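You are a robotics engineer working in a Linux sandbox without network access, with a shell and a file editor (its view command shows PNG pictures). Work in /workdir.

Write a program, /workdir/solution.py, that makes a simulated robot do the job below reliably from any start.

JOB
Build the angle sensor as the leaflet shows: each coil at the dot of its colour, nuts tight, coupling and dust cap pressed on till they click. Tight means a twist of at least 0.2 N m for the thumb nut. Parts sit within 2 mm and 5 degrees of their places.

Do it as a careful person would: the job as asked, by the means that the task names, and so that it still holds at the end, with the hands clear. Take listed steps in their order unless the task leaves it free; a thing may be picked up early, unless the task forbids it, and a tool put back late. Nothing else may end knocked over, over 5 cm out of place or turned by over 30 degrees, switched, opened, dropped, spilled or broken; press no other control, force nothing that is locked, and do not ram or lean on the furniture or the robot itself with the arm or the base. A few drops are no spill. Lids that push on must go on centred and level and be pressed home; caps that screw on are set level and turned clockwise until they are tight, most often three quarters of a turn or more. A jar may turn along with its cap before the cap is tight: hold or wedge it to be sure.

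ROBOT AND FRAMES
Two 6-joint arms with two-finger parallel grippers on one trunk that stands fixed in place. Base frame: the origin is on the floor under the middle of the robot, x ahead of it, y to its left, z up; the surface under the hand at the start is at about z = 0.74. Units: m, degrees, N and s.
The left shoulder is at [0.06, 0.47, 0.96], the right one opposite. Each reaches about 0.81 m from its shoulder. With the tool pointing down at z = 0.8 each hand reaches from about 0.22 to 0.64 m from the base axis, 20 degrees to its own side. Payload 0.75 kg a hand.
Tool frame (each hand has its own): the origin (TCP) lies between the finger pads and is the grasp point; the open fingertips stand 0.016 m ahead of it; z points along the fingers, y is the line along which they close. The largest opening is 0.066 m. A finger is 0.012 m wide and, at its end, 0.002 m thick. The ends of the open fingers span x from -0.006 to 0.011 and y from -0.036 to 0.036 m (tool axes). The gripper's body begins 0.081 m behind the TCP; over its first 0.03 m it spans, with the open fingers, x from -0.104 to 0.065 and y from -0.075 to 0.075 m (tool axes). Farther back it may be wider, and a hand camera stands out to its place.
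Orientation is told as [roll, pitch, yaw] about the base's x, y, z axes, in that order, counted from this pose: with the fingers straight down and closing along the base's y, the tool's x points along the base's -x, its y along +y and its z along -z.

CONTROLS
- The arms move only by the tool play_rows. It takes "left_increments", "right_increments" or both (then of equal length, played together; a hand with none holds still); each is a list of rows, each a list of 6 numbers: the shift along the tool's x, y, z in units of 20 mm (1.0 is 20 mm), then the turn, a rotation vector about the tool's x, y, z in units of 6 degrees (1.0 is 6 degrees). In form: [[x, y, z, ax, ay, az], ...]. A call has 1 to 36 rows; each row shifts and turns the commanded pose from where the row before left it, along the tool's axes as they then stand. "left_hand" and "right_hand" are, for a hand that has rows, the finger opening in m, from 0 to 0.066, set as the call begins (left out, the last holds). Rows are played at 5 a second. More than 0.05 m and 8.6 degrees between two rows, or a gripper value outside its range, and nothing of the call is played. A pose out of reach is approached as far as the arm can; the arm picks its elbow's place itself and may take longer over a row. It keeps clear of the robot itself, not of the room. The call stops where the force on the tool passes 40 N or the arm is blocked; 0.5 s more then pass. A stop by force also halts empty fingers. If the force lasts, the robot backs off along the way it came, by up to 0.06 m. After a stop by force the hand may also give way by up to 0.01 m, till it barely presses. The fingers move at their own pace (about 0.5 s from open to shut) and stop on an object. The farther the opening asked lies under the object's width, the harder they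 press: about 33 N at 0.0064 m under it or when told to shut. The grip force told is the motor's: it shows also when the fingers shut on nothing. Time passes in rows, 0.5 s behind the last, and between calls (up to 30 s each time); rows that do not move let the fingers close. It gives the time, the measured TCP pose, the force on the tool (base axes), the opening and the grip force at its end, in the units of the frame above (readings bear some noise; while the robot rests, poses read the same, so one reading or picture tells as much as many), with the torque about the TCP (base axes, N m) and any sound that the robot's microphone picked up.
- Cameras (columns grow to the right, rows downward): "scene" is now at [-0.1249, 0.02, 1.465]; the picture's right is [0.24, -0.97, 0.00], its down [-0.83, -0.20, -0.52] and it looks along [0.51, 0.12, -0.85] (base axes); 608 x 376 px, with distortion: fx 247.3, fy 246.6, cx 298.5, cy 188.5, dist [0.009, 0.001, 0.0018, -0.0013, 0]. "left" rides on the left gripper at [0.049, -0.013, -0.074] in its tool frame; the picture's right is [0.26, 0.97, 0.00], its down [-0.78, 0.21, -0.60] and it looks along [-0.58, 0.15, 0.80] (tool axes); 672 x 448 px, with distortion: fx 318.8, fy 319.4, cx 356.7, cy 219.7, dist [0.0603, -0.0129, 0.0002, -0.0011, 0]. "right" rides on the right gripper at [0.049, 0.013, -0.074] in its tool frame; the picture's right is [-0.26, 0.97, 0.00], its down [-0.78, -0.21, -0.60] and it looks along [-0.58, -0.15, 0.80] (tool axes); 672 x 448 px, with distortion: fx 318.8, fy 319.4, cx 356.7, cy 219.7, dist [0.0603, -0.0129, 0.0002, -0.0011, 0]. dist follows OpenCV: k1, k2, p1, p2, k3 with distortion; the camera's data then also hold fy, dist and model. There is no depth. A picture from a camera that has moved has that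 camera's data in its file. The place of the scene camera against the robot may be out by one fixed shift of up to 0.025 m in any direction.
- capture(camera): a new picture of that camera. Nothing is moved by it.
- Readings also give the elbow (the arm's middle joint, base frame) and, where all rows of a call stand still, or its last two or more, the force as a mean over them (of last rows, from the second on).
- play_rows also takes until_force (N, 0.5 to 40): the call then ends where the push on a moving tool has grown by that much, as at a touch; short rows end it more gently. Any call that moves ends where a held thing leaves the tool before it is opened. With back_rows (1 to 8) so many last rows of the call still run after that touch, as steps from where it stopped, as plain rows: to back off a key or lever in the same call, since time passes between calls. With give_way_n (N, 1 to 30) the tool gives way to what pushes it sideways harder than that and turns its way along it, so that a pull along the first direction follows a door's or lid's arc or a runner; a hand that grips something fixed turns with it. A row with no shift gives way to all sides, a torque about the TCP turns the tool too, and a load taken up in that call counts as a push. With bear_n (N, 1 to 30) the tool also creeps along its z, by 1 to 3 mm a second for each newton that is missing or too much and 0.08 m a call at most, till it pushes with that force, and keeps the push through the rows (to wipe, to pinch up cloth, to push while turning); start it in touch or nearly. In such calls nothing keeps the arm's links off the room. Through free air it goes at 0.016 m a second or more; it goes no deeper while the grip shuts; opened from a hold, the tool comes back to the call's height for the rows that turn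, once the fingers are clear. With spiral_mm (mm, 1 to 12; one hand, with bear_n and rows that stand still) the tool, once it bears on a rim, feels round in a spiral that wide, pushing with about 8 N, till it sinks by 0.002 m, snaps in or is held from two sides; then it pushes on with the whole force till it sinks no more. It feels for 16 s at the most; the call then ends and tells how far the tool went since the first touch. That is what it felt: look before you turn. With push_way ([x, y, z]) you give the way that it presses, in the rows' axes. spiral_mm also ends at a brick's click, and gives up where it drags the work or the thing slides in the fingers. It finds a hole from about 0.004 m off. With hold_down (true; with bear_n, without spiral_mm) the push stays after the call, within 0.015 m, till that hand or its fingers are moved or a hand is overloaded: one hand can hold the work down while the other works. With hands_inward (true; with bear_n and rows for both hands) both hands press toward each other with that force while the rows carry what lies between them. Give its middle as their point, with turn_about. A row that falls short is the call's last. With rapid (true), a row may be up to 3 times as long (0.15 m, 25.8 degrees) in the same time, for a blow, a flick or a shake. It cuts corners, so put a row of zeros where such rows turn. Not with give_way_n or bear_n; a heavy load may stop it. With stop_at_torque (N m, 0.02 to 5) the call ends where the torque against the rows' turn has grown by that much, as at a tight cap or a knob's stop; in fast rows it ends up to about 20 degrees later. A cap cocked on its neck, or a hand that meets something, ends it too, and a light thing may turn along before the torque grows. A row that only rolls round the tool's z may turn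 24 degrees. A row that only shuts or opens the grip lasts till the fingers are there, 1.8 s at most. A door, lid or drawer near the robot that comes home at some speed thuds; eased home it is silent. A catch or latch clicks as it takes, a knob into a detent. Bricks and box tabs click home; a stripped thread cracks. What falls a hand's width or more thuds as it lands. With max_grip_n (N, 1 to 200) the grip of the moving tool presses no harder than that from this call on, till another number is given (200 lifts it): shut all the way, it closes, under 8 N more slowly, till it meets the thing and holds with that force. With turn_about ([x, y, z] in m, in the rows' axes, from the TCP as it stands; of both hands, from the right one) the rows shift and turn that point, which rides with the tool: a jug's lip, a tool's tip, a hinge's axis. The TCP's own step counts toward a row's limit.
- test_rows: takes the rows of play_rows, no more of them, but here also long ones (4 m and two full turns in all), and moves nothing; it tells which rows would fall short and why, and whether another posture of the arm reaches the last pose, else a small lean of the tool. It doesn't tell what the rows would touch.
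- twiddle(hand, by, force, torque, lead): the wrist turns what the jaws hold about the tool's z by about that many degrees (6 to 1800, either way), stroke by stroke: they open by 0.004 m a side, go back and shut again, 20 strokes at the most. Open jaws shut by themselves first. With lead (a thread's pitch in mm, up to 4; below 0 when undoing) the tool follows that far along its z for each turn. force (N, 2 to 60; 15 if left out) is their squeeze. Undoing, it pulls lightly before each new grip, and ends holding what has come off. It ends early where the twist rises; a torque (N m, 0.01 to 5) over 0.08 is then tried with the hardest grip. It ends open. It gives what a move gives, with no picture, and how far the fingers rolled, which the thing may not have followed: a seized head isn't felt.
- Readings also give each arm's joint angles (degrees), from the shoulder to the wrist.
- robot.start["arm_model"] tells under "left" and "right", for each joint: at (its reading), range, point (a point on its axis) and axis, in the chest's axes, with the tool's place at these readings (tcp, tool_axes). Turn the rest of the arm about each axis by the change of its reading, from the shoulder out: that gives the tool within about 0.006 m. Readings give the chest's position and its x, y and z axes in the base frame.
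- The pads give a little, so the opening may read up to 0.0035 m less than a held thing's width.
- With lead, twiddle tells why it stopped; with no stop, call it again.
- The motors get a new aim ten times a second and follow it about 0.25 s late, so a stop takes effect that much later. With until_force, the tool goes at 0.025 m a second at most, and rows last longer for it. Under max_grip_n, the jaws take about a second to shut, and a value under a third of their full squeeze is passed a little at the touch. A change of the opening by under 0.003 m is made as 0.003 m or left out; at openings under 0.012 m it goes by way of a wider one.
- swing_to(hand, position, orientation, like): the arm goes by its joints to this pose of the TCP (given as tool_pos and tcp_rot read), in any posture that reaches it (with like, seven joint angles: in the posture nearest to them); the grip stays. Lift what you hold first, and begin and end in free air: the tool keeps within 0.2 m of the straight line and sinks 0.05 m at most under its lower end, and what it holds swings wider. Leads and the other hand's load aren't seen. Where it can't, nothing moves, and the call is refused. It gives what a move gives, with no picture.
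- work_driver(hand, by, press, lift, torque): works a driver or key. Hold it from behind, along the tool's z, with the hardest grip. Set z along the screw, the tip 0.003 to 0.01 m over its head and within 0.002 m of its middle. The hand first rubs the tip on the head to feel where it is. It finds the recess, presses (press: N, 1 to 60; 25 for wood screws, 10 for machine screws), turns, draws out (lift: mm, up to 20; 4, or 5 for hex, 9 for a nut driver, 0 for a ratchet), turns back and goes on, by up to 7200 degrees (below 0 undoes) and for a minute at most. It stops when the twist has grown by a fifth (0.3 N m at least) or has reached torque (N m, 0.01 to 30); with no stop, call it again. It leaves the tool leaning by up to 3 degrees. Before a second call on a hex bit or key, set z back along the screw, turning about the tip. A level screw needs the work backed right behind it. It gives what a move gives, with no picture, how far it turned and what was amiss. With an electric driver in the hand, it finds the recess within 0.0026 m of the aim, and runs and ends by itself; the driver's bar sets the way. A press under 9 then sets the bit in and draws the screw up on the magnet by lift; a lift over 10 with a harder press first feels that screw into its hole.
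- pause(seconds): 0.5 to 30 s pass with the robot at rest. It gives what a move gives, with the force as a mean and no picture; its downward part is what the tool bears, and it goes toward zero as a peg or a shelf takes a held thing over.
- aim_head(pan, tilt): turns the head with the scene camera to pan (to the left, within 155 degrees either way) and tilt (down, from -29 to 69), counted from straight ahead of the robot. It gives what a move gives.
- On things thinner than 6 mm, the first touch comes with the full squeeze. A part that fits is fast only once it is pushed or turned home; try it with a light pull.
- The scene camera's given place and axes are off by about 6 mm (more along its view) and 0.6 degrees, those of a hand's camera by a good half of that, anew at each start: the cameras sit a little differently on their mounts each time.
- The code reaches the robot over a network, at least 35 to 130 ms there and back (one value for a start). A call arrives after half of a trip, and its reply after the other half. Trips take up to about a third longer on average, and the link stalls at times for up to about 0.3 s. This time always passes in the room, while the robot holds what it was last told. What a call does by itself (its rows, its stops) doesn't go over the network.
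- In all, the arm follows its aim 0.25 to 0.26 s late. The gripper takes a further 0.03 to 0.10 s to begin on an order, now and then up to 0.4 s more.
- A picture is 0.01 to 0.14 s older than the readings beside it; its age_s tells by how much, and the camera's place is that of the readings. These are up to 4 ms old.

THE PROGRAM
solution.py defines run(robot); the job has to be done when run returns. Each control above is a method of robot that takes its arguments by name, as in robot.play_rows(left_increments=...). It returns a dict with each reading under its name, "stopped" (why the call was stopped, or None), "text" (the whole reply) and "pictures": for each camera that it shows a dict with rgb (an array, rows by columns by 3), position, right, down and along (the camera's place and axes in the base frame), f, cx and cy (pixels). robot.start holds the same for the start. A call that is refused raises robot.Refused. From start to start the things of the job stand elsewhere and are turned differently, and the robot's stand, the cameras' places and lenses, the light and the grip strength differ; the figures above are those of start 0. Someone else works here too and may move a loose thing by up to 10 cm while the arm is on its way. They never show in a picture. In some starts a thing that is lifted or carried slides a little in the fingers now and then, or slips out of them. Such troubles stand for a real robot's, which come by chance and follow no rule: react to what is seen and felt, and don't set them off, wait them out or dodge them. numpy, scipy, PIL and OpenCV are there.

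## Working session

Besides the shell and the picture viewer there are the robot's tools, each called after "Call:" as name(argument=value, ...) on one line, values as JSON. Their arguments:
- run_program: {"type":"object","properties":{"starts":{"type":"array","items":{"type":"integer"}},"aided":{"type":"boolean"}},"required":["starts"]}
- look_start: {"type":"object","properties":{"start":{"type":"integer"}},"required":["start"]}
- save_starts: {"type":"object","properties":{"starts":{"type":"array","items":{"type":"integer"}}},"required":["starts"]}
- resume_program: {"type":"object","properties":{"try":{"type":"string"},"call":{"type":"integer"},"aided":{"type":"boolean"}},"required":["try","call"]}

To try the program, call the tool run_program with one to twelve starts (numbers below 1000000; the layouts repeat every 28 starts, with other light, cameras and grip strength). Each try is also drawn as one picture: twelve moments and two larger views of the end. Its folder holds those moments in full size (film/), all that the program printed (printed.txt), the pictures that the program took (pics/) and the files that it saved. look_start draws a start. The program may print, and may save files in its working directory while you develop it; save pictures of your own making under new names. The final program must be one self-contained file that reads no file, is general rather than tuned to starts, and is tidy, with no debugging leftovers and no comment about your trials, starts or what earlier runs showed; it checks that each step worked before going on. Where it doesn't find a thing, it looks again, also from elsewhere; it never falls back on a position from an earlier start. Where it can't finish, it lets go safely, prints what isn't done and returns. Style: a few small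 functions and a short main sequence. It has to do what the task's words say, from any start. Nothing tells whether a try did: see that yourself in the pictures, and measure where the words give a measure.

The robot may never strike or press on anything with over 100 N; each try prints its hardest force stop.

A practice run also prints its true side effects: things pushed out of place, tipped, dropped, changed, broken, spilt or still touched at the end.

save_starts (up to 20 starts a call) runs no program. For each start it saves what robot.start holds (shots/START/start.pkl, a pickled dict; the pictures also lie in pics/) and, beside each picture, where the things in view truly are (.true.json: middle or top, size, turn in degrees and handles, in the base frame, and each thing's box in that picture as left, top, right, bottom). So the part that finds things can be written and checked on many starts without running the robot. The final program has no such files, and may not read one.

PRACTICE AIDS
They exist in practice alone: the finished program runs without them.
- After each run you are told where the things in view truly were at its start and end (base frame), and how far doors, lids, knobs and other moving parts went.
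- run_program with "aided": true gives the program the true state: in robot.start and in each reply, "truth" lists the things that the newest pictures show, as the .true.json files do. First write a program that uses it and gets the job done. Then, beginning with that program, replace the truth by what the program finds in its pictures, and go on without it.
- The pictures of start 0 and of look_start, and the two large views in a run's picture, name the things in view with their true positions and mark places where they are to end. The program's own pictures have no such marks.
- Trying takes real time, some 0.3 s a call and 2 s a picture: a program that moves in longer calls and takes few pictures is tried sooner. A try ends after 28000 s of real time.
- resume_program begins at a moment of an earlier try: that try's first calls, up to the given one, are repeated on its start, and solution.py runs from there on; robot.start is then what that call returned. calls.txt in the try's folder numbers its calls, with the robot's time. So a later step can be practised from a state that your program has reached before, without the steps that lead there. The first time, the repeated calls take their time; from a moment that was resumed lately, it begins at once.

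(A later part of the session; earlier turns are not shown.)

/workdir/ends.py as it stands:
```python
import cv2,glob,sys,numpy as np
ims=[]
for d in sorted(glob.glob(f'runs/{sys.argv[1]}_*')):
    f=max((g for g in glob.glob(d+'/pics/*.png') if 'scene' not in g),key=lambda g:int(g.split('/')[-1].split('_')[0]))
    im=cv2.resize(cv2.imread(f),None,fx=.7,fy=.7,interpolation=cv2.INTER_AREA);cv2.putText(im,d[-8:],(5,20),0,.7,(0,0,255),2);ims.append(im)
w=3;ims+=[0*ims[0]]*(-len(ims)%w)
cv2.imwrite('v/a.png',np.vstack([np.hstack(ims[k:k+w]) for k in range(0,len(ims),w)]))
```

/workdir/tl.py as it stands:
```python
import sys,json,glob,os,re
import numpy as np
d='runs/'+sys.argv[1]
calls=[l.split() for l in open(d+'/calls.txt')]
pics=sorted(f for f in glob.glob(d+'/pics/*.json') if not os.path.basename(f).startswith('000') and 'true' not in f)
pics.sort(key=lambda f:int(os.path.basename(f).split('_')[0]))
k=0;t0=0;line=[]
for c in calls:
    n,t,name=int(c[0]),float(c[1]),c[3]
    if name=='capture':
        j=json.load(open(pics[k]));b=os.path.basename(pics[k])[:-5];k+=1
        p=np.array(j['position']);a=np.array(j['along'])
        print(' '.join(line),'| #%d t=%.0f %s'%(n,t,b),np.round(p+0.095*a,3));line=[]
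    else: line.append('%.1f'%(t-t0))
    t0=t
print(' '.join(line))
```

Call:
run_program(starts=[180,181,182,183,184,185,186,187,188,189,190,191])

```text
start 180: the program ran to its end; ended at 1273 s after 801 calls; force stops 0; side effects: none; picture: runs/087_start180/film.png
truly, at the start (base frame, m): coil middle [0.517, 0.281, 0.753], turned 100.0 degrees; coil middle [0.278, 0.409, 0.753], turned -51.0 degrees; coil middle [0.384, 0.277, 0.759], turned -53.0 degrees; coil middle [0.449, 0.206, 0.753], turned -91.0 degrees; coil middle [0.289, 0.326, 0.753], turned -4.0 degrees; coil middle [0.473, 0.471, 0.753], turned -6.0 degrees; ball bearing middle [0.546, -0.117, 0.745], turned -98.0 degrees; ball bearing middle [0.425, -0.378, 0.745], turned -3.0 degrees; magnet shaft middle [0.635, 0.13, 0.779], turned 143.0 degrees; spacer middle [0.541, 0.189, 0.759], turned -3.0 degrees; spacer middle [0.648, 0.362, 0.759], turned 88.0 degrees; spacer middle [0.362, 0.112, 0.759], turned 57.0 degrees; round circuit board middle [0.401, -0.27, 0.763], turned -174.0 degrees; end plate middle [0.576, -0.334, 0.751], turned 80.0 degrees; thumb nut middle [0.346, 0.17, 0.747], turned -143.0 degrees; thumb nut middle [0.346, 0.055, 0.747], turned 20.0 degrees
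truly, at the end (base frame, m): ball bearing middle [0.47, 0.05, 0.82], turned -104.0 degrees; spacer middle [0.44, -0.002, 0.779], turned 10.0 degrees; spacer middle [0.44, 0.102, 0.779], turned 37.0 degrees; round circuit board middle [0.47, 0.05, 0.811], turned -90.0 degrees; end plate middle [0.47, 0.05, 0.81], turned -90.0 degrees; thumb nut middle [0.44, 0.102, 0.818], turned -144.0 degrees; thumb nut middle [0.53, 0.05, 0.818], turned 99.0 degrees; thumb nut middle [0.44, -0.002, 0.818], turned 4.0 degrees; shaft coupling middle [0.47, 0.051, 0.838], turned -97.0 degrees; dust cap middle [0.425, 0.05, 0.821], turned -74.0 degrees
The angle sensor is built.

start 181: the program ran to its end; ended at 1408 s after 906 calls; force stops 0; side effects: none; picture: runs/087_start181/film.png
truly, at the start (base frame, m): coil middle [0.402, 0.198, 0.759], turned -98.0 degrees; coil middle [0.413, 0.442, 0.753], turned -162.0 degrees; coil middle [0.339, 0.253, 0.753], turned 145.0 degrees; coil middle [0.446, 0.188, 0.759], turned -90.0 degrees; coil middle [0.436, 0.275, 0.759], turned -97.0 degrees; coil middle [0.513, 0.431, 0.753], turned -76.0 degrees; ball bearing middle [0.565, 0.202, 0.745], turned -42.0 degrees; ball bearing middle [0.379, -0.177, 0.745], turned -136.0 degrees; magnet shaft middle [0.353, 0.323, 0.779], turned 56.0 degrees; spacer middle [0.561, 0.153, 0.759], turned 129.0 degrees; spacer middle [0.659, 0.34, 0.759], turned 178.0 degrees; spacer middle [0.616, 0.083, 0.759], turned 45.0 degrees; round circuit board middle [0.457, -0.296, 0.763], turned 173.0 degrees; end plate middle [0.641, -0.255, 0.751], turned 96.0 degrees; thumb nut middle [0.349, 0.048, 0.747], turned -45.0 degrees; thumb nut middle [0.401, 0.01, 0.747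], turned -110.0 degrees
truly, at the end (base frame, m): coil middle [0.485, 0.02, 0.773], turned -98.0 degrees; coil middle [0.485, -0.02, 0.773], turned 5.0 degrees; ball bearing middle [0.519, 0.0, 0.821], turned 1.0 degrees; magnet shaft middle [0.519, 0.0, 0.8], turned 95.0 degrees; spacer middle [0.49, 0.052, 0.779], turned 107.0 degrees; spacer middle [0.49, -0.052, 0.779], turned 16.0 degrees; round circuit board middle [0.52, 0.0, 0.811], turned -90.0 degrees; end plate middle [0.519, 0.0, 0.81], turned -90.0 degrees; thumb nut middle [0.49, 0.052, 0.818], turned 42.0 degrees; thumb nut middle [0.49, -0.052, 0.818], turned 45.0 degrees; thumb nut middle [0.58, 0.0, 0.818], turned 83.0 degrees; shaft coupling middle [0.519, 0.0, 0.838], turned -65.0 degrees; dust cap middle [0.475, 0.0, 0.821], turned -136.0 degrees
Trying again: the fingers did not close on the bearing
The angle sensor is built.

start 182: the program ran to its end; ended at 1331 s after 804 calls; force stops 0; side effects: none; picture: runs/087_start182/film.png
truly, at the start (base frame, m): coil middle [0.485, 0.348, 0.756], turned 24.0 degrees; coil middle [0.496, 0.474, 0.753], turned -171.0 degrees; coil middle [0.428, 0.349, 0.759], turned 1.0 degrees; coil middle [0.518, 0.299, 0.753], turned -63.0 degrees; coil middle [0.429, 0.394, 0.759], turned -138.0 degrees; coil middle [0.498, 0.417, 0.752], turned -99.0 degrees; ball bearing middle [0.344, 0.334, 0.745], turned -147.0 degrees; ball bearing middle [0.604, -0.075, 0.745], turned -96.0 degrees; magnet shaft middle [0.708, 0.268, 0.779], turned -80.0 degrees; spacer middle [0.646, 0.203, 0.759], turned 143.0 degrees; spacer middle [0.566, 0.441, 0.759], turned -82.0 degrees; spacer middle [0.397, 0.225, 0.759], turned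 24.0 degrees; round circuit board middle [0.377, -0.154, 0.762], turned 60.0 degrees; end plate middle [0.631, -0.283, 0.751], turned 34.0 degrees; thumb nut middle [0.366, 0.161, 0.747], turned 23.0 degrees; thumb nut middle [0.333, 0.052, 0.747], turned -85.0 degrees
truly, at the end (base frame, m): coil middle [0.485, 0.08, 0.773], turned 84.0 degrees; ball bearing middle [0.52, 0.1, 0.821], turned -52.0 degrees; spacer middle [0.49, 0.152, 0.779], turned 98.0 degrees; spacer middle [0.49, 0.049, 0.779], turned -83.0 degrees; round circuit board middle [0.52, 0.1, 0.811], turned -90.0 degrees; end plate middle [0.52, 0.1, 0.81], turned -90.0 degrees; thumb nut middle [0.49, 0.048, 0.818], turned 155.0 degrees; thumb nut middle [0.58, 0.1, 0.818], turned 31.0 degrees; thumb nut middle [0.49, 0.152, 0.818], turned 110.0 degrees; shaft coupling middle [0.52, 0.1, 0.838], turned 90.0 degrees; dust cap middle [0.475, 0.101, 0.821], turned -103.0 degrees
Trying again: the fingers did not close on the thumb nut
The angle sensor is built.

start 183: the program ran to its end; ended at 1359 s after 811 calls; force stops 0; side effects: none; picture: runs/087_start183/film.png
truly, at the start (base frame, m): coil middle [0.446, 0.438, 0.752], turned 98.0 degrees; coil middle [0.329, 0.531, 0.753], turned -27.0 degrees; coil middle [0.291, 0.393, 0.753], turned -104.0 degrees; coil middle [0.339, 0.25, 0.753], turned -98.0 degrees; coil middle [0.317, 0.467, 0.759], turned 65.0 degrees; coil middle [0.426, 0.533, 0.753], turned -112.0 degrees; ball bearing middle [0.626, 0.075, 0.745], turned 127.0 degrees; ball bearing middle [0.377, -0.235, 0.745], turned 115.0 degrees; magnet shaft middle [0.524, 0.338, 0.779], turned -75.0 degrees; spacer middle [0.396, 0.286, 0.746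], turned -170.0 degrees; spacer middle [0.459, 0.48, 0.759], turned -123.0 degrees; spacer middle [0.373, 0.111, 0.759], turned 62.0 degrees; round circuit board middle [0.372, -0.164, 0.763], turned 99.0 degrees; end plate middle [0.545, -0.198, 0.751], turned -175.0 degrees; thumb nut middle [0.288, 0.275, 0.747], turned -91.0 degrees; thumb nut middle [0.292, 0.124, 0.747], turned -143.0 degrees
truly, at the end (base frame, m): ball bearing middle [0.47, 0.15, 0.821], turned -75.0 degrees; spacer middle [0.44, 0.098, 0.779], turned -159.0 degrees; round circuit board middle [0.47, 0.151, 0.811], turned -90.0 degrees; end plate middle [0.47, 0.15, 0.81], turned -90.0 degrees; thumb nut middle [0.44, 0.202, 0.818], turned -134.0 degrees; thumb nut middle [0.53, 0.15, 0.818], turned -68.0 degrees; thumb nut middle [0.44, 0.098, 0.818], turned -67.0 degrees; shaft coupling middle [0.47, 0.15, 0.838], turned -87.0 degrees; dust cap middle [0.425, 0.151, 0.821], turned 26.0 degrees; angle sensor housing middle [0.47, 0.15, 0.785], turned -90.0 degrees
The angle sensor is built.

start 184: the program ran to its end; ended at 1327 s after 800 calls; force stops 0; side effects: none; picture: runs/087_start184/film.png
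truly, at the start (base frame, m): coil middle [0.552, 0.205, 0.753], turned -176.0 degrees; coil middle [0.334, 0.35, 0.753], turned 31.0 degrees; coil middle [0.358, 0.143, 0.753], turned -49.0 degrees; coil middle [0.47, 0.252, 0.759], turned 81.0 degrees; coil middle [0.354, 0.248, 0.757], turned 18.0 degrees; coil middle [0.441, 0.323, 0.759], turned -105.0 degrees; ball bearing middle [0.482, 0.435, 0.745], turned 114.0 degrees; ball bearing middle [0.654, 0.06, 0.745], turned -59.0 degrees; magnet shaft middle [0.579, 0.386, 0.779], turned 24.0 degrees; spacer middle [0.653, 0.117, 0.759], turned 89.0 degrees; spacer middle [0.725, 0.306, 0.759], turned -64.0 degrees; spacer middle [0.555, 0.249, 0.759], turned 150.0 degrees; round circuit board middle [0.491, -0.377, 0.753], turned 71.0 degrees; end plate middle [0.685, -0.289, 0.751], turned -174.0 degrees; thumb nut middle [0.346, 0.069, 0.747], turned -81.0 degrees; thumb nut middle [0.407, 0.07, 0.747], turned -177.0 degrees
truly, at the end (base frame, m): coil middle [0.485, 0.029, 0.773], turned 153.0 degrees; ball bearing middle [0.52, 0.049, 0.82], turned 91.0 degrees; spacer middle [0.49, 0.102, 0.779], turned 46.0 degrees; spacer middle [0.49, -0.002, 0.779], turned -109.0 degrees; round circuit board middle [0.52, 0.05, 0.811], turned -90.0 degrees; end plate middle [0.52, 0.05, 0.81], turned -90.0 degrees; thumb nut middle [0.58, 0.05, 0.818], turned -54.0 degrees; thumb nut middle [0.49, 0.102, 0.818], turned -27.0 degrees; thumb nut middle [0.49, -0.002, 0.818], turned -49.0 degrees; shaft coupling middle [0.52, 0.049, 0.838], turned -35.0 degrees; dust cap middle [0.475, 0.05, 0.821], turned -155.0 degrees
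The angle sensor is built.

start 185: the program ran to its end; ended at 1268 s after 786 calls; force stops 0; side effects: none; picture: runs/087_start185/film.png
truly, at the start (base frame, m): coil middle [0.395, 0.325, 0.752], turned 84.0 degrees; coil middle [0.329, 0.29, 0.759], turned -167.0 degrees; coil middle [0.253, 0.238, 0.756], turned 107.0 degrees; coil middle [0.287, 0.169, 0.753], turned -170.0 degrees; coil middle [0.223, 0.349, 0.753], turned 14.0 degrees; coil middle [0.302, 0.424, 0.753], turned 65.0 degrees; ball bearing middle [0.437, 0.218, 0.745], turned 99.0 degrees; ball bearing middle [0.549, -0.051, 0.745], turned -133.0 degrees; magnet shaft middle [0.469, 0.421, 0.779], turned -5.0 degrees; spacer middle [0.581, 0.197, 0.759], turned 179.0 degrees; spacer middle [0.561, 0.053, 0.759], turned -9.0 degrees; spacer middle [0.598, 0.411, 0.759], turned -148.0 degrees; round circuit board middle [0.322, -0.241, 0.763], turned 138.0 degrees; end plate middle [0.53, -0.269, 0.751], turned 106.0 degrees; thumb nut middle [0.239, 0.166, 0.747], turned -149.0 degrees; thumb nut middle [0.278, 0.095, 0.747], turned 64.0 degrees
truly, at the end (base frame, m): ball bearing middle [0.42, 0.05, 0.821], turned -109.0 degrees; spacer middle [0.39, -0.001, 0.779], turned 137.0 degrees; round circuit board middle [0.42, 0.05, 0.811], turned -90.0 degrees; end plate middle [0.42, 0.05, 0.81], turned -90.0 degrees; thumb nut middle [0.48, 0.05, 0.818], turned 157.0 degrees; thumb nut middle [0.39, -0.002, 0.818], turned 6.0 degrees; thumb nut middle [0.39, 0.102, 0.818], turned 101.0 degrees; shaft coupling middle [0.42, 0.05, 0.838], turned -100.0 degrees; dust cap middle [0.375, 0.051, 0.821], turned -82.0 degrees
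Trying again: something is in the way of the fingers
Trying again: something is in the way of the fingers
The angle sensor is built.

start 186: the program ran to its end; ended at 1321 s after 842 calls; force stops 0; side effects: none; picture: runs/087_start186/film.png
truly, at the start (base frame, m): coil middle [0.453, 0.312, 0.753], turned -48.0 degrees; coil middle [0.308, 0.457, 0.753], turned 79.0 degrees; coil middle [0.29, 0.23, 0.753], turned -114.0 degrees; coil middle [0.493, 0.258, 0.753], turned -91.0 degrees; coil middle [0.365, 0.252, 0.759], turned -88.0 degrees; coil middle [0.409, 0.392, 0.756], turned 73.0 degrees; ball bearing middle [0.599, 0.16, 0.745], turned -88.0 degrees; ball bearing middle [0.478, 0.194, 0.745], turned -12.0 degrees; magnet shaft middle [0.329, 0.171, 0.779], turned -114.0 degrees; spacer middle [0.605, 0.387, 0.759], turned -5.0 degrees; spacer middle [0.624, -0.02, 0.759], turned -109.0 degrees; spacer middle [0.568, -0.114, 0.759], turned 109.0 degrees; round circuit board middle [0.358, -0.335, 0.759], turned -79.0 degrees; end plate middle [0.59, -0.314, 0.751], turned 106.0 degrees; thumb nut middle [0.279, 0.083, 0.747], turned 106.0 degrees; thumb nut middle [0.329, 0.11, 0.747], turned 22.0 degrees
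truly, at the end (base frame, m): coil middle [0.435, 0.03, 0.773], turned -179.0 degrees; ball bearing middle [0.47, 0.05, 0.82], turned -90.0 degrees; spacer middle [0.44, 0.102, 0.779], turned -95.0 degrees; spacer middle [0.44, -0.002, 0.779], turned 125.0 degrees; round circuit board middle [0.47, 0.05, 0.811], turned -90.0 degrees; end plate middle [0.47, 0.05, 0.81], turned -90.0 degrees; thumb nut middle [0.53, 0.05, 0.818], turned -110.0 degrees; thumb nut middle [0.44, 0.102, 0.818], turned -37.0 degrees; thumb nut middle [0.44, -0.002, 0.818], turned -109.0 degrees; shaft coupling middle [0.47, 0.05, 0.838], turned 48.0 degrees; dust cap middle [0.425, 0.05, 0.821], turned 7.0 degrees
Trying again: the part slipped out of the fingers
Trying again: the fingers did not close on the dust cap
The angle sensor is built.

start 187: the program ran to its end; ended at 1289 s after 830 calls; force stops 0; side effects: none; picture: runs/087_start187/film.png
truly, at the start (base frame, m): coil middle [0.469, 0.339, 0.759], turned 124.0 degrees; coil middle [0.421, 0.33, 0.759], turned -106.0 degrees; coil middle [0.354, 0.19, 0.753], turned 176.0 degrees; coil middle [0.562, 0.283, 0.753], turned -87.0 degrees; coil middle [0.335, 0.271, 0.753], turned 166.0 degrees; coil middle [0.414, 0.375, 0.759], turned -101.0 degrees; ball bearing middle [0.632, 0.446, 0.745], turned 74.0 degrees; ball bearing middle [0.418, -0.078, 0.745], turned 82.0 degrees; magnet shaft middle [0.58, 0.518, 0.779], turned -88.0 degrees; spacer middle [0.616, 0.33, 0.765], turned -49.0 degrees; spacer middle [0.527, 0.245, 0.759], turned 63.0 degrees; spacer middle [0.522, 0.469, 0.759], turned 4.0 degrees; round circuit board middle [0.406, -0.223, 0.763], turned -165.0 degrees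; end plate middle [0.696, -0.127, 0.751], turned -104.0 degrees; thumb nut middle [0.387, 0.124, 0.747], turned 129.0 degrees; thumb nut middle [0.358, 0.062, 0.747], turned 137.0 degrees
truly, at the end (base frame, m): coil middle [0.485, 0.08, 0.773], turned 118.0 degrees; ball bearing middle [0.52, 0.1, 0.821], turned 110.0 degrees; spacer middle [0.49, 0.152, 0.779], turned -75.0 degrees; spacer middle [0.49, 0.048, 0.779], turned 43.0 degrees; round circuit board middle [0.52, 0.1, 0.811], turned -90.0 degrees; end plate middle [0.52, 0.1, 0.81], turned -90.0 degrees; thumb nut middle [0.49, 0.048, 0.818], turned 50.0 degrees; thumb nut middle [0.49, 0.152, 0.818], turned -55.0 degrees; thumb nut middle [0.58, 0.1, 0.818], turned 50.0 degrees; shaft coupling middle [0.519, 0.1, 0.838], turned -143.0 degrees; dust cap middle [0.475, 0.1, 0.821], turned 156.0 degrees
Trying again: the fingers did not close on the red coil
The angle sensor is built.

start 188: the program ran to its end; ended at 1407 s after 832 calls; force stops 0; side effects: none; picture: runs/087_start188/film.png
truly, at the start (base frame, m): coil middle [0.326, 0.268, 0.759], turned -23.0 degrees; coil middle [0.355, 0.495, 0.753], turned 2.0 degrees; coil middle [0.249, 0.234, 0.756], turned 26.0 degrees; coil middle [0.301, 0.194, 0.756], turned -150.0 degrees; coil middle [0.243, 0.323, 0.753], turned -168.0 degrees; coil middle [0.404, 0.39, 0.753], turned 48.0 degrees; ball bearing middle [0.493, -0.105, 0.745], turned 142.0 degrees; ball bearing middle [0.356, -0.353, 0.745], turned -68.0 degrees; magnet shaft middle [0.484, 0.429, 0.779], turned 39.0 degrees; spacer middle [0.433, 0.206, 0.759], turned 171.0 degrees; spacer middle [0.466, 0.195, 0.759], turned -146.0 degrees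; spacer middle [0.292, -0.039, 0.759], turned -159.0 degrees; round circuit board middle [0.301, -0.244, 0.763], turned 146.0 degrees; end plate middle [0.523, -0.315, 0.751], turned -80.0 degrees; thumb nut middle [0.279, 0.146, 0.747], turned -120.0 degrees; thumb nut middle [0.234, -0.051, 0.747], turned 79.0 degrees
truly, at the end (base frame, m): ball bearing middle [0.419, 0.05, 0.82], turned -150.0 degrees; round circuit board middle [0.42, 0.05, 0.811], turned -90.0 degrees; end plate middle [0.42, 0.05, 0.81], turned -90.0 degrees; thumb nut middle [0.39, 0.102, 0.818], turned 148.0 degrees; thumb nut middle [0.48, 0.05, 0.818], turned 95.0 degrees; thumb nut middle [0.39, -0.002, 0.818], turned 72.0 degrees; shaft coupling middle [0.419, 0.05, 0.838], turned 164.0 degrees; dust cap middle [0.375, 0.05, 0.821], turned -178.0 degrees
Trying again: the bearing does not go in
Trying again: the part slipped out of the fingers
Trying again: the bearing sits too far askew in the fingers
The angle sensor is built.

start 189: the program ran to its end; ended at 1293 s after 801 calls; force stops 0; side effects: none; picture: runs/087_start189/film.png
truly, at the start (base frame, m): coil middle [0.331, 0.346, 0.759], turned -87.0 degrees; coil middle [0.257, 0.515, 0.753], turned 6.0 degrees; coil middle [0.25, 0.227, 0.753], turned -42.0 degrees; coil middle [0.323, 0.297, 0.759], turned 39.0 degrees; coil middle [0.263, 0.385, 0.759], turned 8.0 degrees; coil middle [0.445, 0.298, 0.753], turned -18.0 degrees; ball bearing middle [0.475, 0.504, 0.745], turned -5.0 degrees; ball bearing middle [0.432, -0.216, 0.745], turned 177.0 degrees; magnet shaft middle [0.534, 0.48, 0.779], turned 2.0 degrees; spacer middle [0.521, 0.324, 0.765], turned -18.0 degrees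; spacer middle [0.329, 0.229, 0.746], turned 171.0 degrees; spacer middle [0.402, 0.329, 0.746], turned 90.0 degrees; round circuit board middle [0.337, -0.295, 0.759], turned 161.0 degrees; end plate middle [0.609, -0.19, 0.751], turned 31.0 degrees; thumb nut middle [0.251, 0.144, 0.747], turned 58.0 degrees; thumb nut middle [0.281, 0.06, 0.747], turned -94.0 degrees
truly, at the end (base frame, m): ball bearing middle [0.42, 0.1, 0.821], turned -21.0 degrees; spacer middle [0.389, 0.048, 0.779], turned -2.0 degrees; round circuit board middle [0.42, 0.1, 0.811], turned -90.0 degrees; end plate middle [0.42, 0.1, 0.81], turned -90.0 degrees; thumb nut middle [0.39, 0.048, 0.818], turned -91.0 degrees; thumb nut middle [0.48, 0.1, 0.818], turned 20.0 degrees; thumb nut middle [0.39, 0.152, 0.818], turned -101.0 degrees; shaft coupling middle [0.42, 0.1, 0.838], turned 180.0 degrees; dust cap middle [0.375, 0.1, 0.821], turned 148.0 degrees
The angle sensor is built.

start 190: the program ran to its end; ended at 1277 s after 785 calls; force stops 0; side effects: none; picture: runs/087_start190/film.png
truly, at the start (base frame, m): coil middle [0.383, 0.386, 0.759], turned -83.0 degrees; coil middle [0.434, 0.533, 0.753], turned -75.0 degrees; coil middle [0.34, 0.288, 0.759], turned -90.0 degrees; coil middle [0.435, 0.309, 0.756], turned -74.0 degrees; coil middle [0.384, 0.322, 0.759], turned 27.0 degrees; coil middle [0.407, 0.458, 0.752], turned 174.0 degrees; ball bearing middle [0.631, 0.461, 0.745], turned -32.0 degrees; ball bearing middle [0.458, -0.291, 0.745], turned -98.0 degrees; magnet shaft middle [0.51, 0.27, 0.779], turned 10.0 degrees; spacer middle [0.345, 0.188, 0.759], turned 93.0 degrees; spacer middle [0.597, 0.118, 0.759], turned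 -95.0 degrees; spacer middle [0.48, -0.077, 0.759], turned -56.0 degrees; round circuit board middle [0.367, -0.236, 0.764], turned 4.0 degrees; end plate middle [0.646, -0.191, 0.751], turned -170.0 degrees; thumb nut middle [0.396, 0.247, 0.747], turned -71.0 degrees; thumb nut middle [0.298, 0.073, 0.747], turned 122.0 degrees
truly, at the end (base frame, m): ball bearing middle [0.47, 0.1, 0.821], turned -16.0 degrees; spacer middle [0.44, 0.048, 0.779], turned -124.0 degrees; round circuit board middle [0.469, 0.1, 0.811], turned -90.0 degrees; end plate middle [0.47, 0.1, 0.81], turned -90.0 degrees; thumb nut middle [0.44, 0.048, 0.818], turned 113.0 degrees; thumb nut middle [0.44, 0.152, 0.818], turned 3.0 degrees; thumb nut middle [0.53, 0.1, 0.818], turned -49.0 degrees; shaft coupling middle [0.47, 0.1, 0.838], turned -105.0 degrees; dust cap middle [0.424, 0.1, 0.821], turned -67.0 degrees
Trying again: the part slipped out of the fingers
Trying again: something is in the way of the fingers
The angle sensor is built.

start 191: the program ran to its end; ended at 1981 s after 1333 calls; force stops 0; side effects: as nut2 on the floor; picture: runs/087_start191/film.png
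truly, at the start (base frame, m): coil middle [0.499, 0.324, 0.752], turned 85.0 degrees; coil middle [0.443, 0.487, 0.753], turned -151.0 degrees; coil middle [0.354, 0.184, 0.753], turned 54.0 degrees; coil middle [0.43, 0.254, 0.759], turned 165.0 degrees; coil middle [0.366, 0.236, 0.759], turned 169.0 degrees; coil middle [0.403, 0.338, 0.759], turned 144.0 degrees; ball bearing middle [0.532, 0.374, 0.745], turned -35.0 degrees; ball bearing middle [0.342, -0.128, 0.745], turned 175.0 degrees; magnet shaft middle [0.451, 0.185, 0.779], turned 52.0 degrees; spacer middle [0.669, 0.303, 0.746], turned 93.0 degrees; spacer middle [0.66, 0.089, 0.759], turned -48.0 degrees; spacer middle [0.543, 0.196, 0.759], turned -16.0 degrees; round circuit board middle [0.39, -0.286, 0.763], turned 110.0 degrees; end plate middle [0.685, -0.29, 0.751], turned -37.0 degrees; thumb nut middle [0.337, 0.089, 0.747], turned -82.0 degrees; thumb nut middle [0.329, -0.045, 0.747], turned -28.0 degrees
truly, at the end (base frame, m): coil middle [0.485, 0.03, 0.773], turned -65.0 degrees; coil middle [0.485, 0.07, 0.773], turned 177.0 degrees; ball bearing middle [0.52, 0.05, 0.821], turned -174.0 degrees; magnet shaft middle [0.52, 0.05, 0.8], turned 128.0 degrees; spacer middle [0.49, 0.102, 0.779], turned -136.0 degrees; spacer middle [0.49, -0.002, 0.779], turned -81.0 degrees; round circuit board middle [0.52, 0.05, 0.811], turned -90.0 degrees; end plate middle [0.52, 0.05, 0.81], turned -90.0 degrees; thumb nut middle [0.49, -0.002, 0.818], turned 53.0 degrees; thumb nut middle [0.58, 0.05, 0.818], turned 105.0 degrees; thumb nut middle [0.137, 0.363, 0.007], turned 42.0 degrees; shaft coupling middle [0.404, -0.145, 0.748], turned 5.0 degrees; dust cap middle [0.597, -0.147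, 0.747], turned -127.0 degrees
Trying again: the thumb nut has turned too far in the fingers
Trying again: the part slipped out of the fingers
Trying again: no thumb nut was found that can be taken
Trying again: no thumb nut was found that can be taken
Trying again: no thumb nut was found that can be taken
Trying again: no thumb nut was found that can be taken
Trying again: no thumb nut was found that can be taken
Trying again: no thumb nut was found that can be taken
Trying again: no thumb nut was found that can be taken
Not fitted: thumb nut, dust cap, coupling
```

```bash
cd /workdir && python ends.py 087; python tl.py 087_start191 | cut -c1-260 | awk '{print NR": "$0}' | sed -n '125,185p'
```

```text
125: 1.1 0.8 2.0 2.0 2.0 2.0 2.6 1.2 2.6 0.8 | #555 t=871 604_left [0.584 0.054 0.845]
126: 1.2 1.0 1.4 2.7 | #560 t=877 609_left [0.349 0.088 0.815]
127: 1.7 1.4 1.0 2.2 1.6 2.2 | #567 t=888 616_left [ 0.328 -0.034  0.809]
128: 1.5 0.8 1.4 0.8 0.8 0.8 1.4 1.6 | #576 t=897 626_left [ 0.339 -0.038  0.814]
129: 2.9 1.6 | #579 t=901 629_left [0.586 0.056 0.847]
130: 1.1 2.0 2.0 2.0 2.6 1.2 1.0 1.0 1.4 2.2 0.8 1.0 1.8 2.2 1.0 1.8 2.2 1.0 1.8 2.2 0.9 1.8 2.4 1.0 1.9 2.1 1.0 1.9 2.3 0.9 1.8 2.3 1.0 1.8 2.2 1.0 1.8 2.2 1.0 1.8 2.2 1.0 1.9 2.2 1.0 1.8 2.2 1.0 1.8 2.2 0.8 1.0 1.8 2.2 1.0 1.8 2.2 0.8 0.8 1.0 1.8 2.3 0.7 1.0 1.8 
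131: 4.9 4.9 | #694 t=1083 747_right [0.338 0.078 0.811]
132: 1.5 0.8 0.8 0.8 1.6 0.8 1.6 1.6 | #703 t=1092 756_right [0.347 0.085 0.816]
133: 2.3 1.6 | #706 t=1096 759_right [0.493 0.004 0.849]
134: 0.9 0.8 2.0 2.8 1.2 0.9 1.1 1.8 2.6 1.2 1.9 2.5 1.0 1.9 2.4 1.0 2.0 2.5 0.9 2.0 2.6 1.0 2.2 2.4 1.0 2.0 2.4 1.0 2.0 2.4 1.0 2.1 2.5 1.0 2.1 2.4 1.0 2.0 2.4 1.0 2.1 2.5 1.0 2.0 2.7 0.8 1.0 2.0 2.4 0.8 1.0 2.0 2.4 1.0 2.1 2.4 1.4 2.0 2.5 1.0 2.0 2.4 1.0 1.9 2.4 
135: 6.5 7.8 | #799 t=1258 855_left [0.363 0.044 0.81 ]
136: 1.3 0.8 1.3 0.8 0.9 0.8 1.6 1.8 | #808 t=1267 864_left [0.364 0.043 0.81 ]
137: 8.0 1.1 1.2 3.2 | #813 t=1281 869_left [0.419 0.201 0.959]
138: 2.4 | #815 t=1283 871_left [0.368 0.153 0.944]
139: 2.8 | #817 t=1286 873_left [0.366 0.146 0.947]
140: 4.4 | #819 t=1290 876_left [0.311 0.562 0.998]
141: 2.4 | #821 t=1293 878_left [0.556 0.569 0.942]
142: 2.5 | #823 t=1296 880_left [0.508 0.481 0.947]
143: 1.7 | #825 t=1297 882_left [0.482 0.325 0.946]
144: 2.9 | #827 t=1300 884_left [0.425 0.344 0.946]
145: 1.8 | #829 t=1302 886_left [0.313 0.384 0.995]
146: 2.6 | #831 t=1305 888_left [0.595 0.284 0.996]
147: 2.2 | #833 t=1307 890_left [0.556 0.192 0.995]
148: 2.6 | #835 t=1310 892_left [0.454 0.156 0.944]
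149: 1.2 | #837 t=1311 894_left [0.391 0.088 0.945]
150: 3.7 2.6 | #840 t=1318 897_right [ 0.533 -0.441  0.946]
151: 1.4 | #842 t=1319 899_right [ 0.521 -0.362  0.949]
152: 2.4 | #844 t=1322 901_right [ 0.273 -0.377  0.948]
153: 3.0 | #846 t=1325 903_right [ 0.602 -0.234  1.   ]
154: 1.9 | #848 t=1326 905_right [ 0.607 -0.239  0.949]
155: 1.9 | #850 t=1328 907_right [ 0.454 -0.213  0.95 ]
156: 2.2 | #852 t=1331 909_right [ 0.557 -0.145  1.   ]
157: 2.2 | #854 t=1333 911_right [ 0.343 -0.094  0.949]
158: 2.8 | #856 t=1336 913_right [ 0.341 -0.089  0.999]
159: 8.2 2.1 | #859 t=1346 916_left [0.466 0.5   0.944]
160: 1.7 | #861 t=1348 918_left [0.352 0.445 0.997]
161: 2.3 | #863 t=1350 920_left [0.587 0.408 0.995]
162: 2.6 | #865 t=1353 922_left [0.283 0.407 0.947]
163: 2.4 | #867 t=1356 924_left [0.426 0.298 0.942]
164: 2.2 | #869 t=1358 926_left [0.594 0.211 0.997]
165: 1.9 | #871 t=1360 929_left [0.589 0.204 0.946]
166: 1.8 | #873 t=1362 931_left [0.441 0.195 0.948]
167: 2.4 | #875 t=1364 933_left [0.388 0.135 0.944]
168: 3.3 2.5 | #878 t=1370 936_right [ 0.537 -0.451  0.946]
169: 2.3 | #880 t=1372 938_right [ 0.294 -0.416  0.946]
170: 3.1 | #882 t=1376 940_right [ 0.611 -0.237  0.949]
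171: 3.0 | #884 t=1379 942_right [ 0.505 -0.289  0.948]
172: 2.4 | #886 t=1381 944_right [ 0.566 -0.148  0.999]
173: 1.8 | #888 t=1383 946_right [ 0.414 -0.15   0.95 ]
174: 2.0 | #890 t=1385 948_right [ 0.315 -0.139  0.996]
175: 6.6 1.8 | #893 t=1394 951_left [0.34  0.597 0.944]
176: 2.7 | #895 t=1397 953_left [0.547 0.424 0.945]
177: 2.4 | #897 t=1399 955_left [0.305 0.402 0.995]
178: 3.4 | #899 t=1403 957_left [0.609 0.202 0.948]
179: 2.2 | #901 t=1405 959_left [0.396 0.31  0.946]
180: 3.0 | #903 t=1408 961_left [0.455 0.183 0.945]
181: 2.5 | #905 t=1411 963_left [0.555 0.108 0.944]
182: 2.0 | #907 t=1413 965_left [0.404 0.122 0.947]
183: 2.8 | #909 t=1416 967_left [0.358 0.16  0.948]
184: 3.2 2.6 | #912 t=1422 970_right [ 0.549 -0.486  0.947]
185: 1.8 | #914 t=1423 972_right [ 0.525 -0.321  0.95 ]
```

View /workdir/v/a.png

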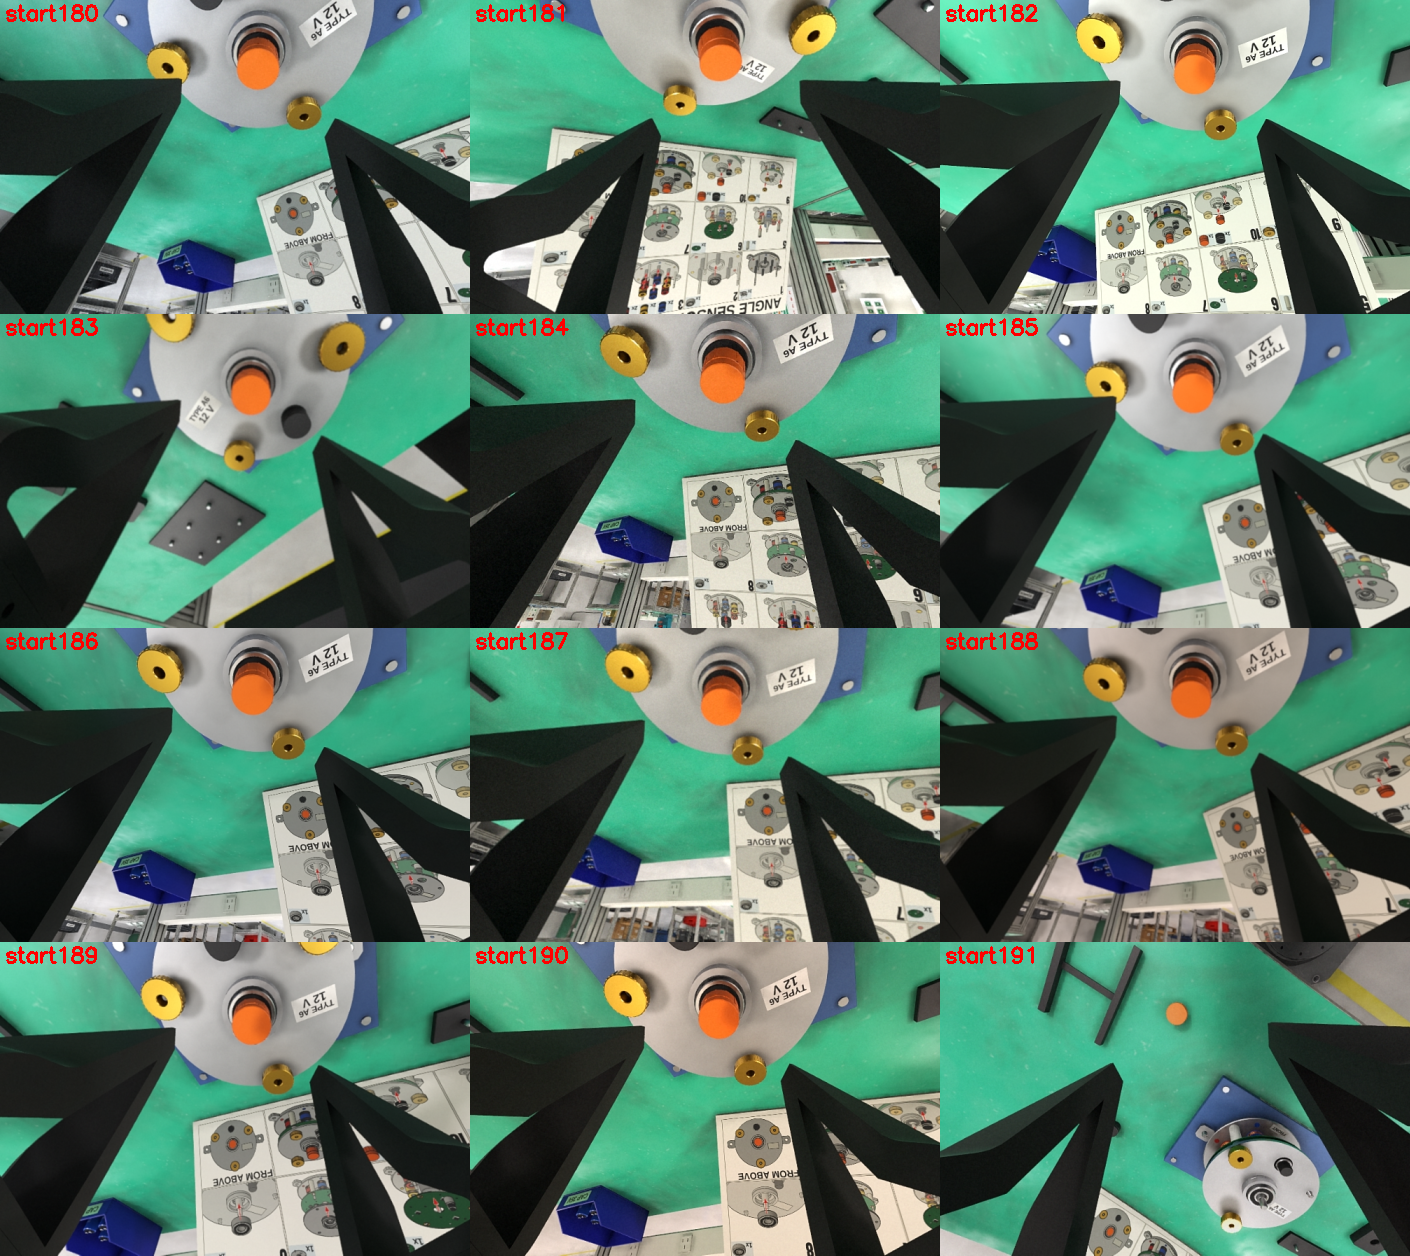

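```bash
cd /workdir && cmp solution.py runs/087_start191/solution.py && cmp solution.py final_v3.py && echo "identical to the tested file"; grep -nE "open\(|pickle|truth|note\(|imwrite|/workdir|start ?[0-9]" solution.py; grep -n "print(" solution.py; python -m py_compile solution.py && echo compiles
```

```text
identical to the tested file
719:def footprint(part, margin):
1214:    under = np.any([footprint(part, 0.005 if part.kind.keyed else 0.002) for part in bench.parts] + [bench.mat & False], 0)
1222:            bench.bare &= ~footprint(part, 0.008)
1391:            free &= ~footprint(other, 0.004)
1616:        cells = (np.linalg.norm(CHART.xy - tip[:2], axis=-1) < 0.005) & ~footprint(clear_of, 0.001)
2247:        print("The %s is not in its seat yet." % seat.kind.name)
2282:            print("Trying again:", mishap)
2293:        print("Not fitted: " + ", ".join(seat.kind.name for seat in to_do) if to_do else "The angle sensor is built.")
2295:        print("Nothing is fitted: the sensor's base was not found.")
compiles
```

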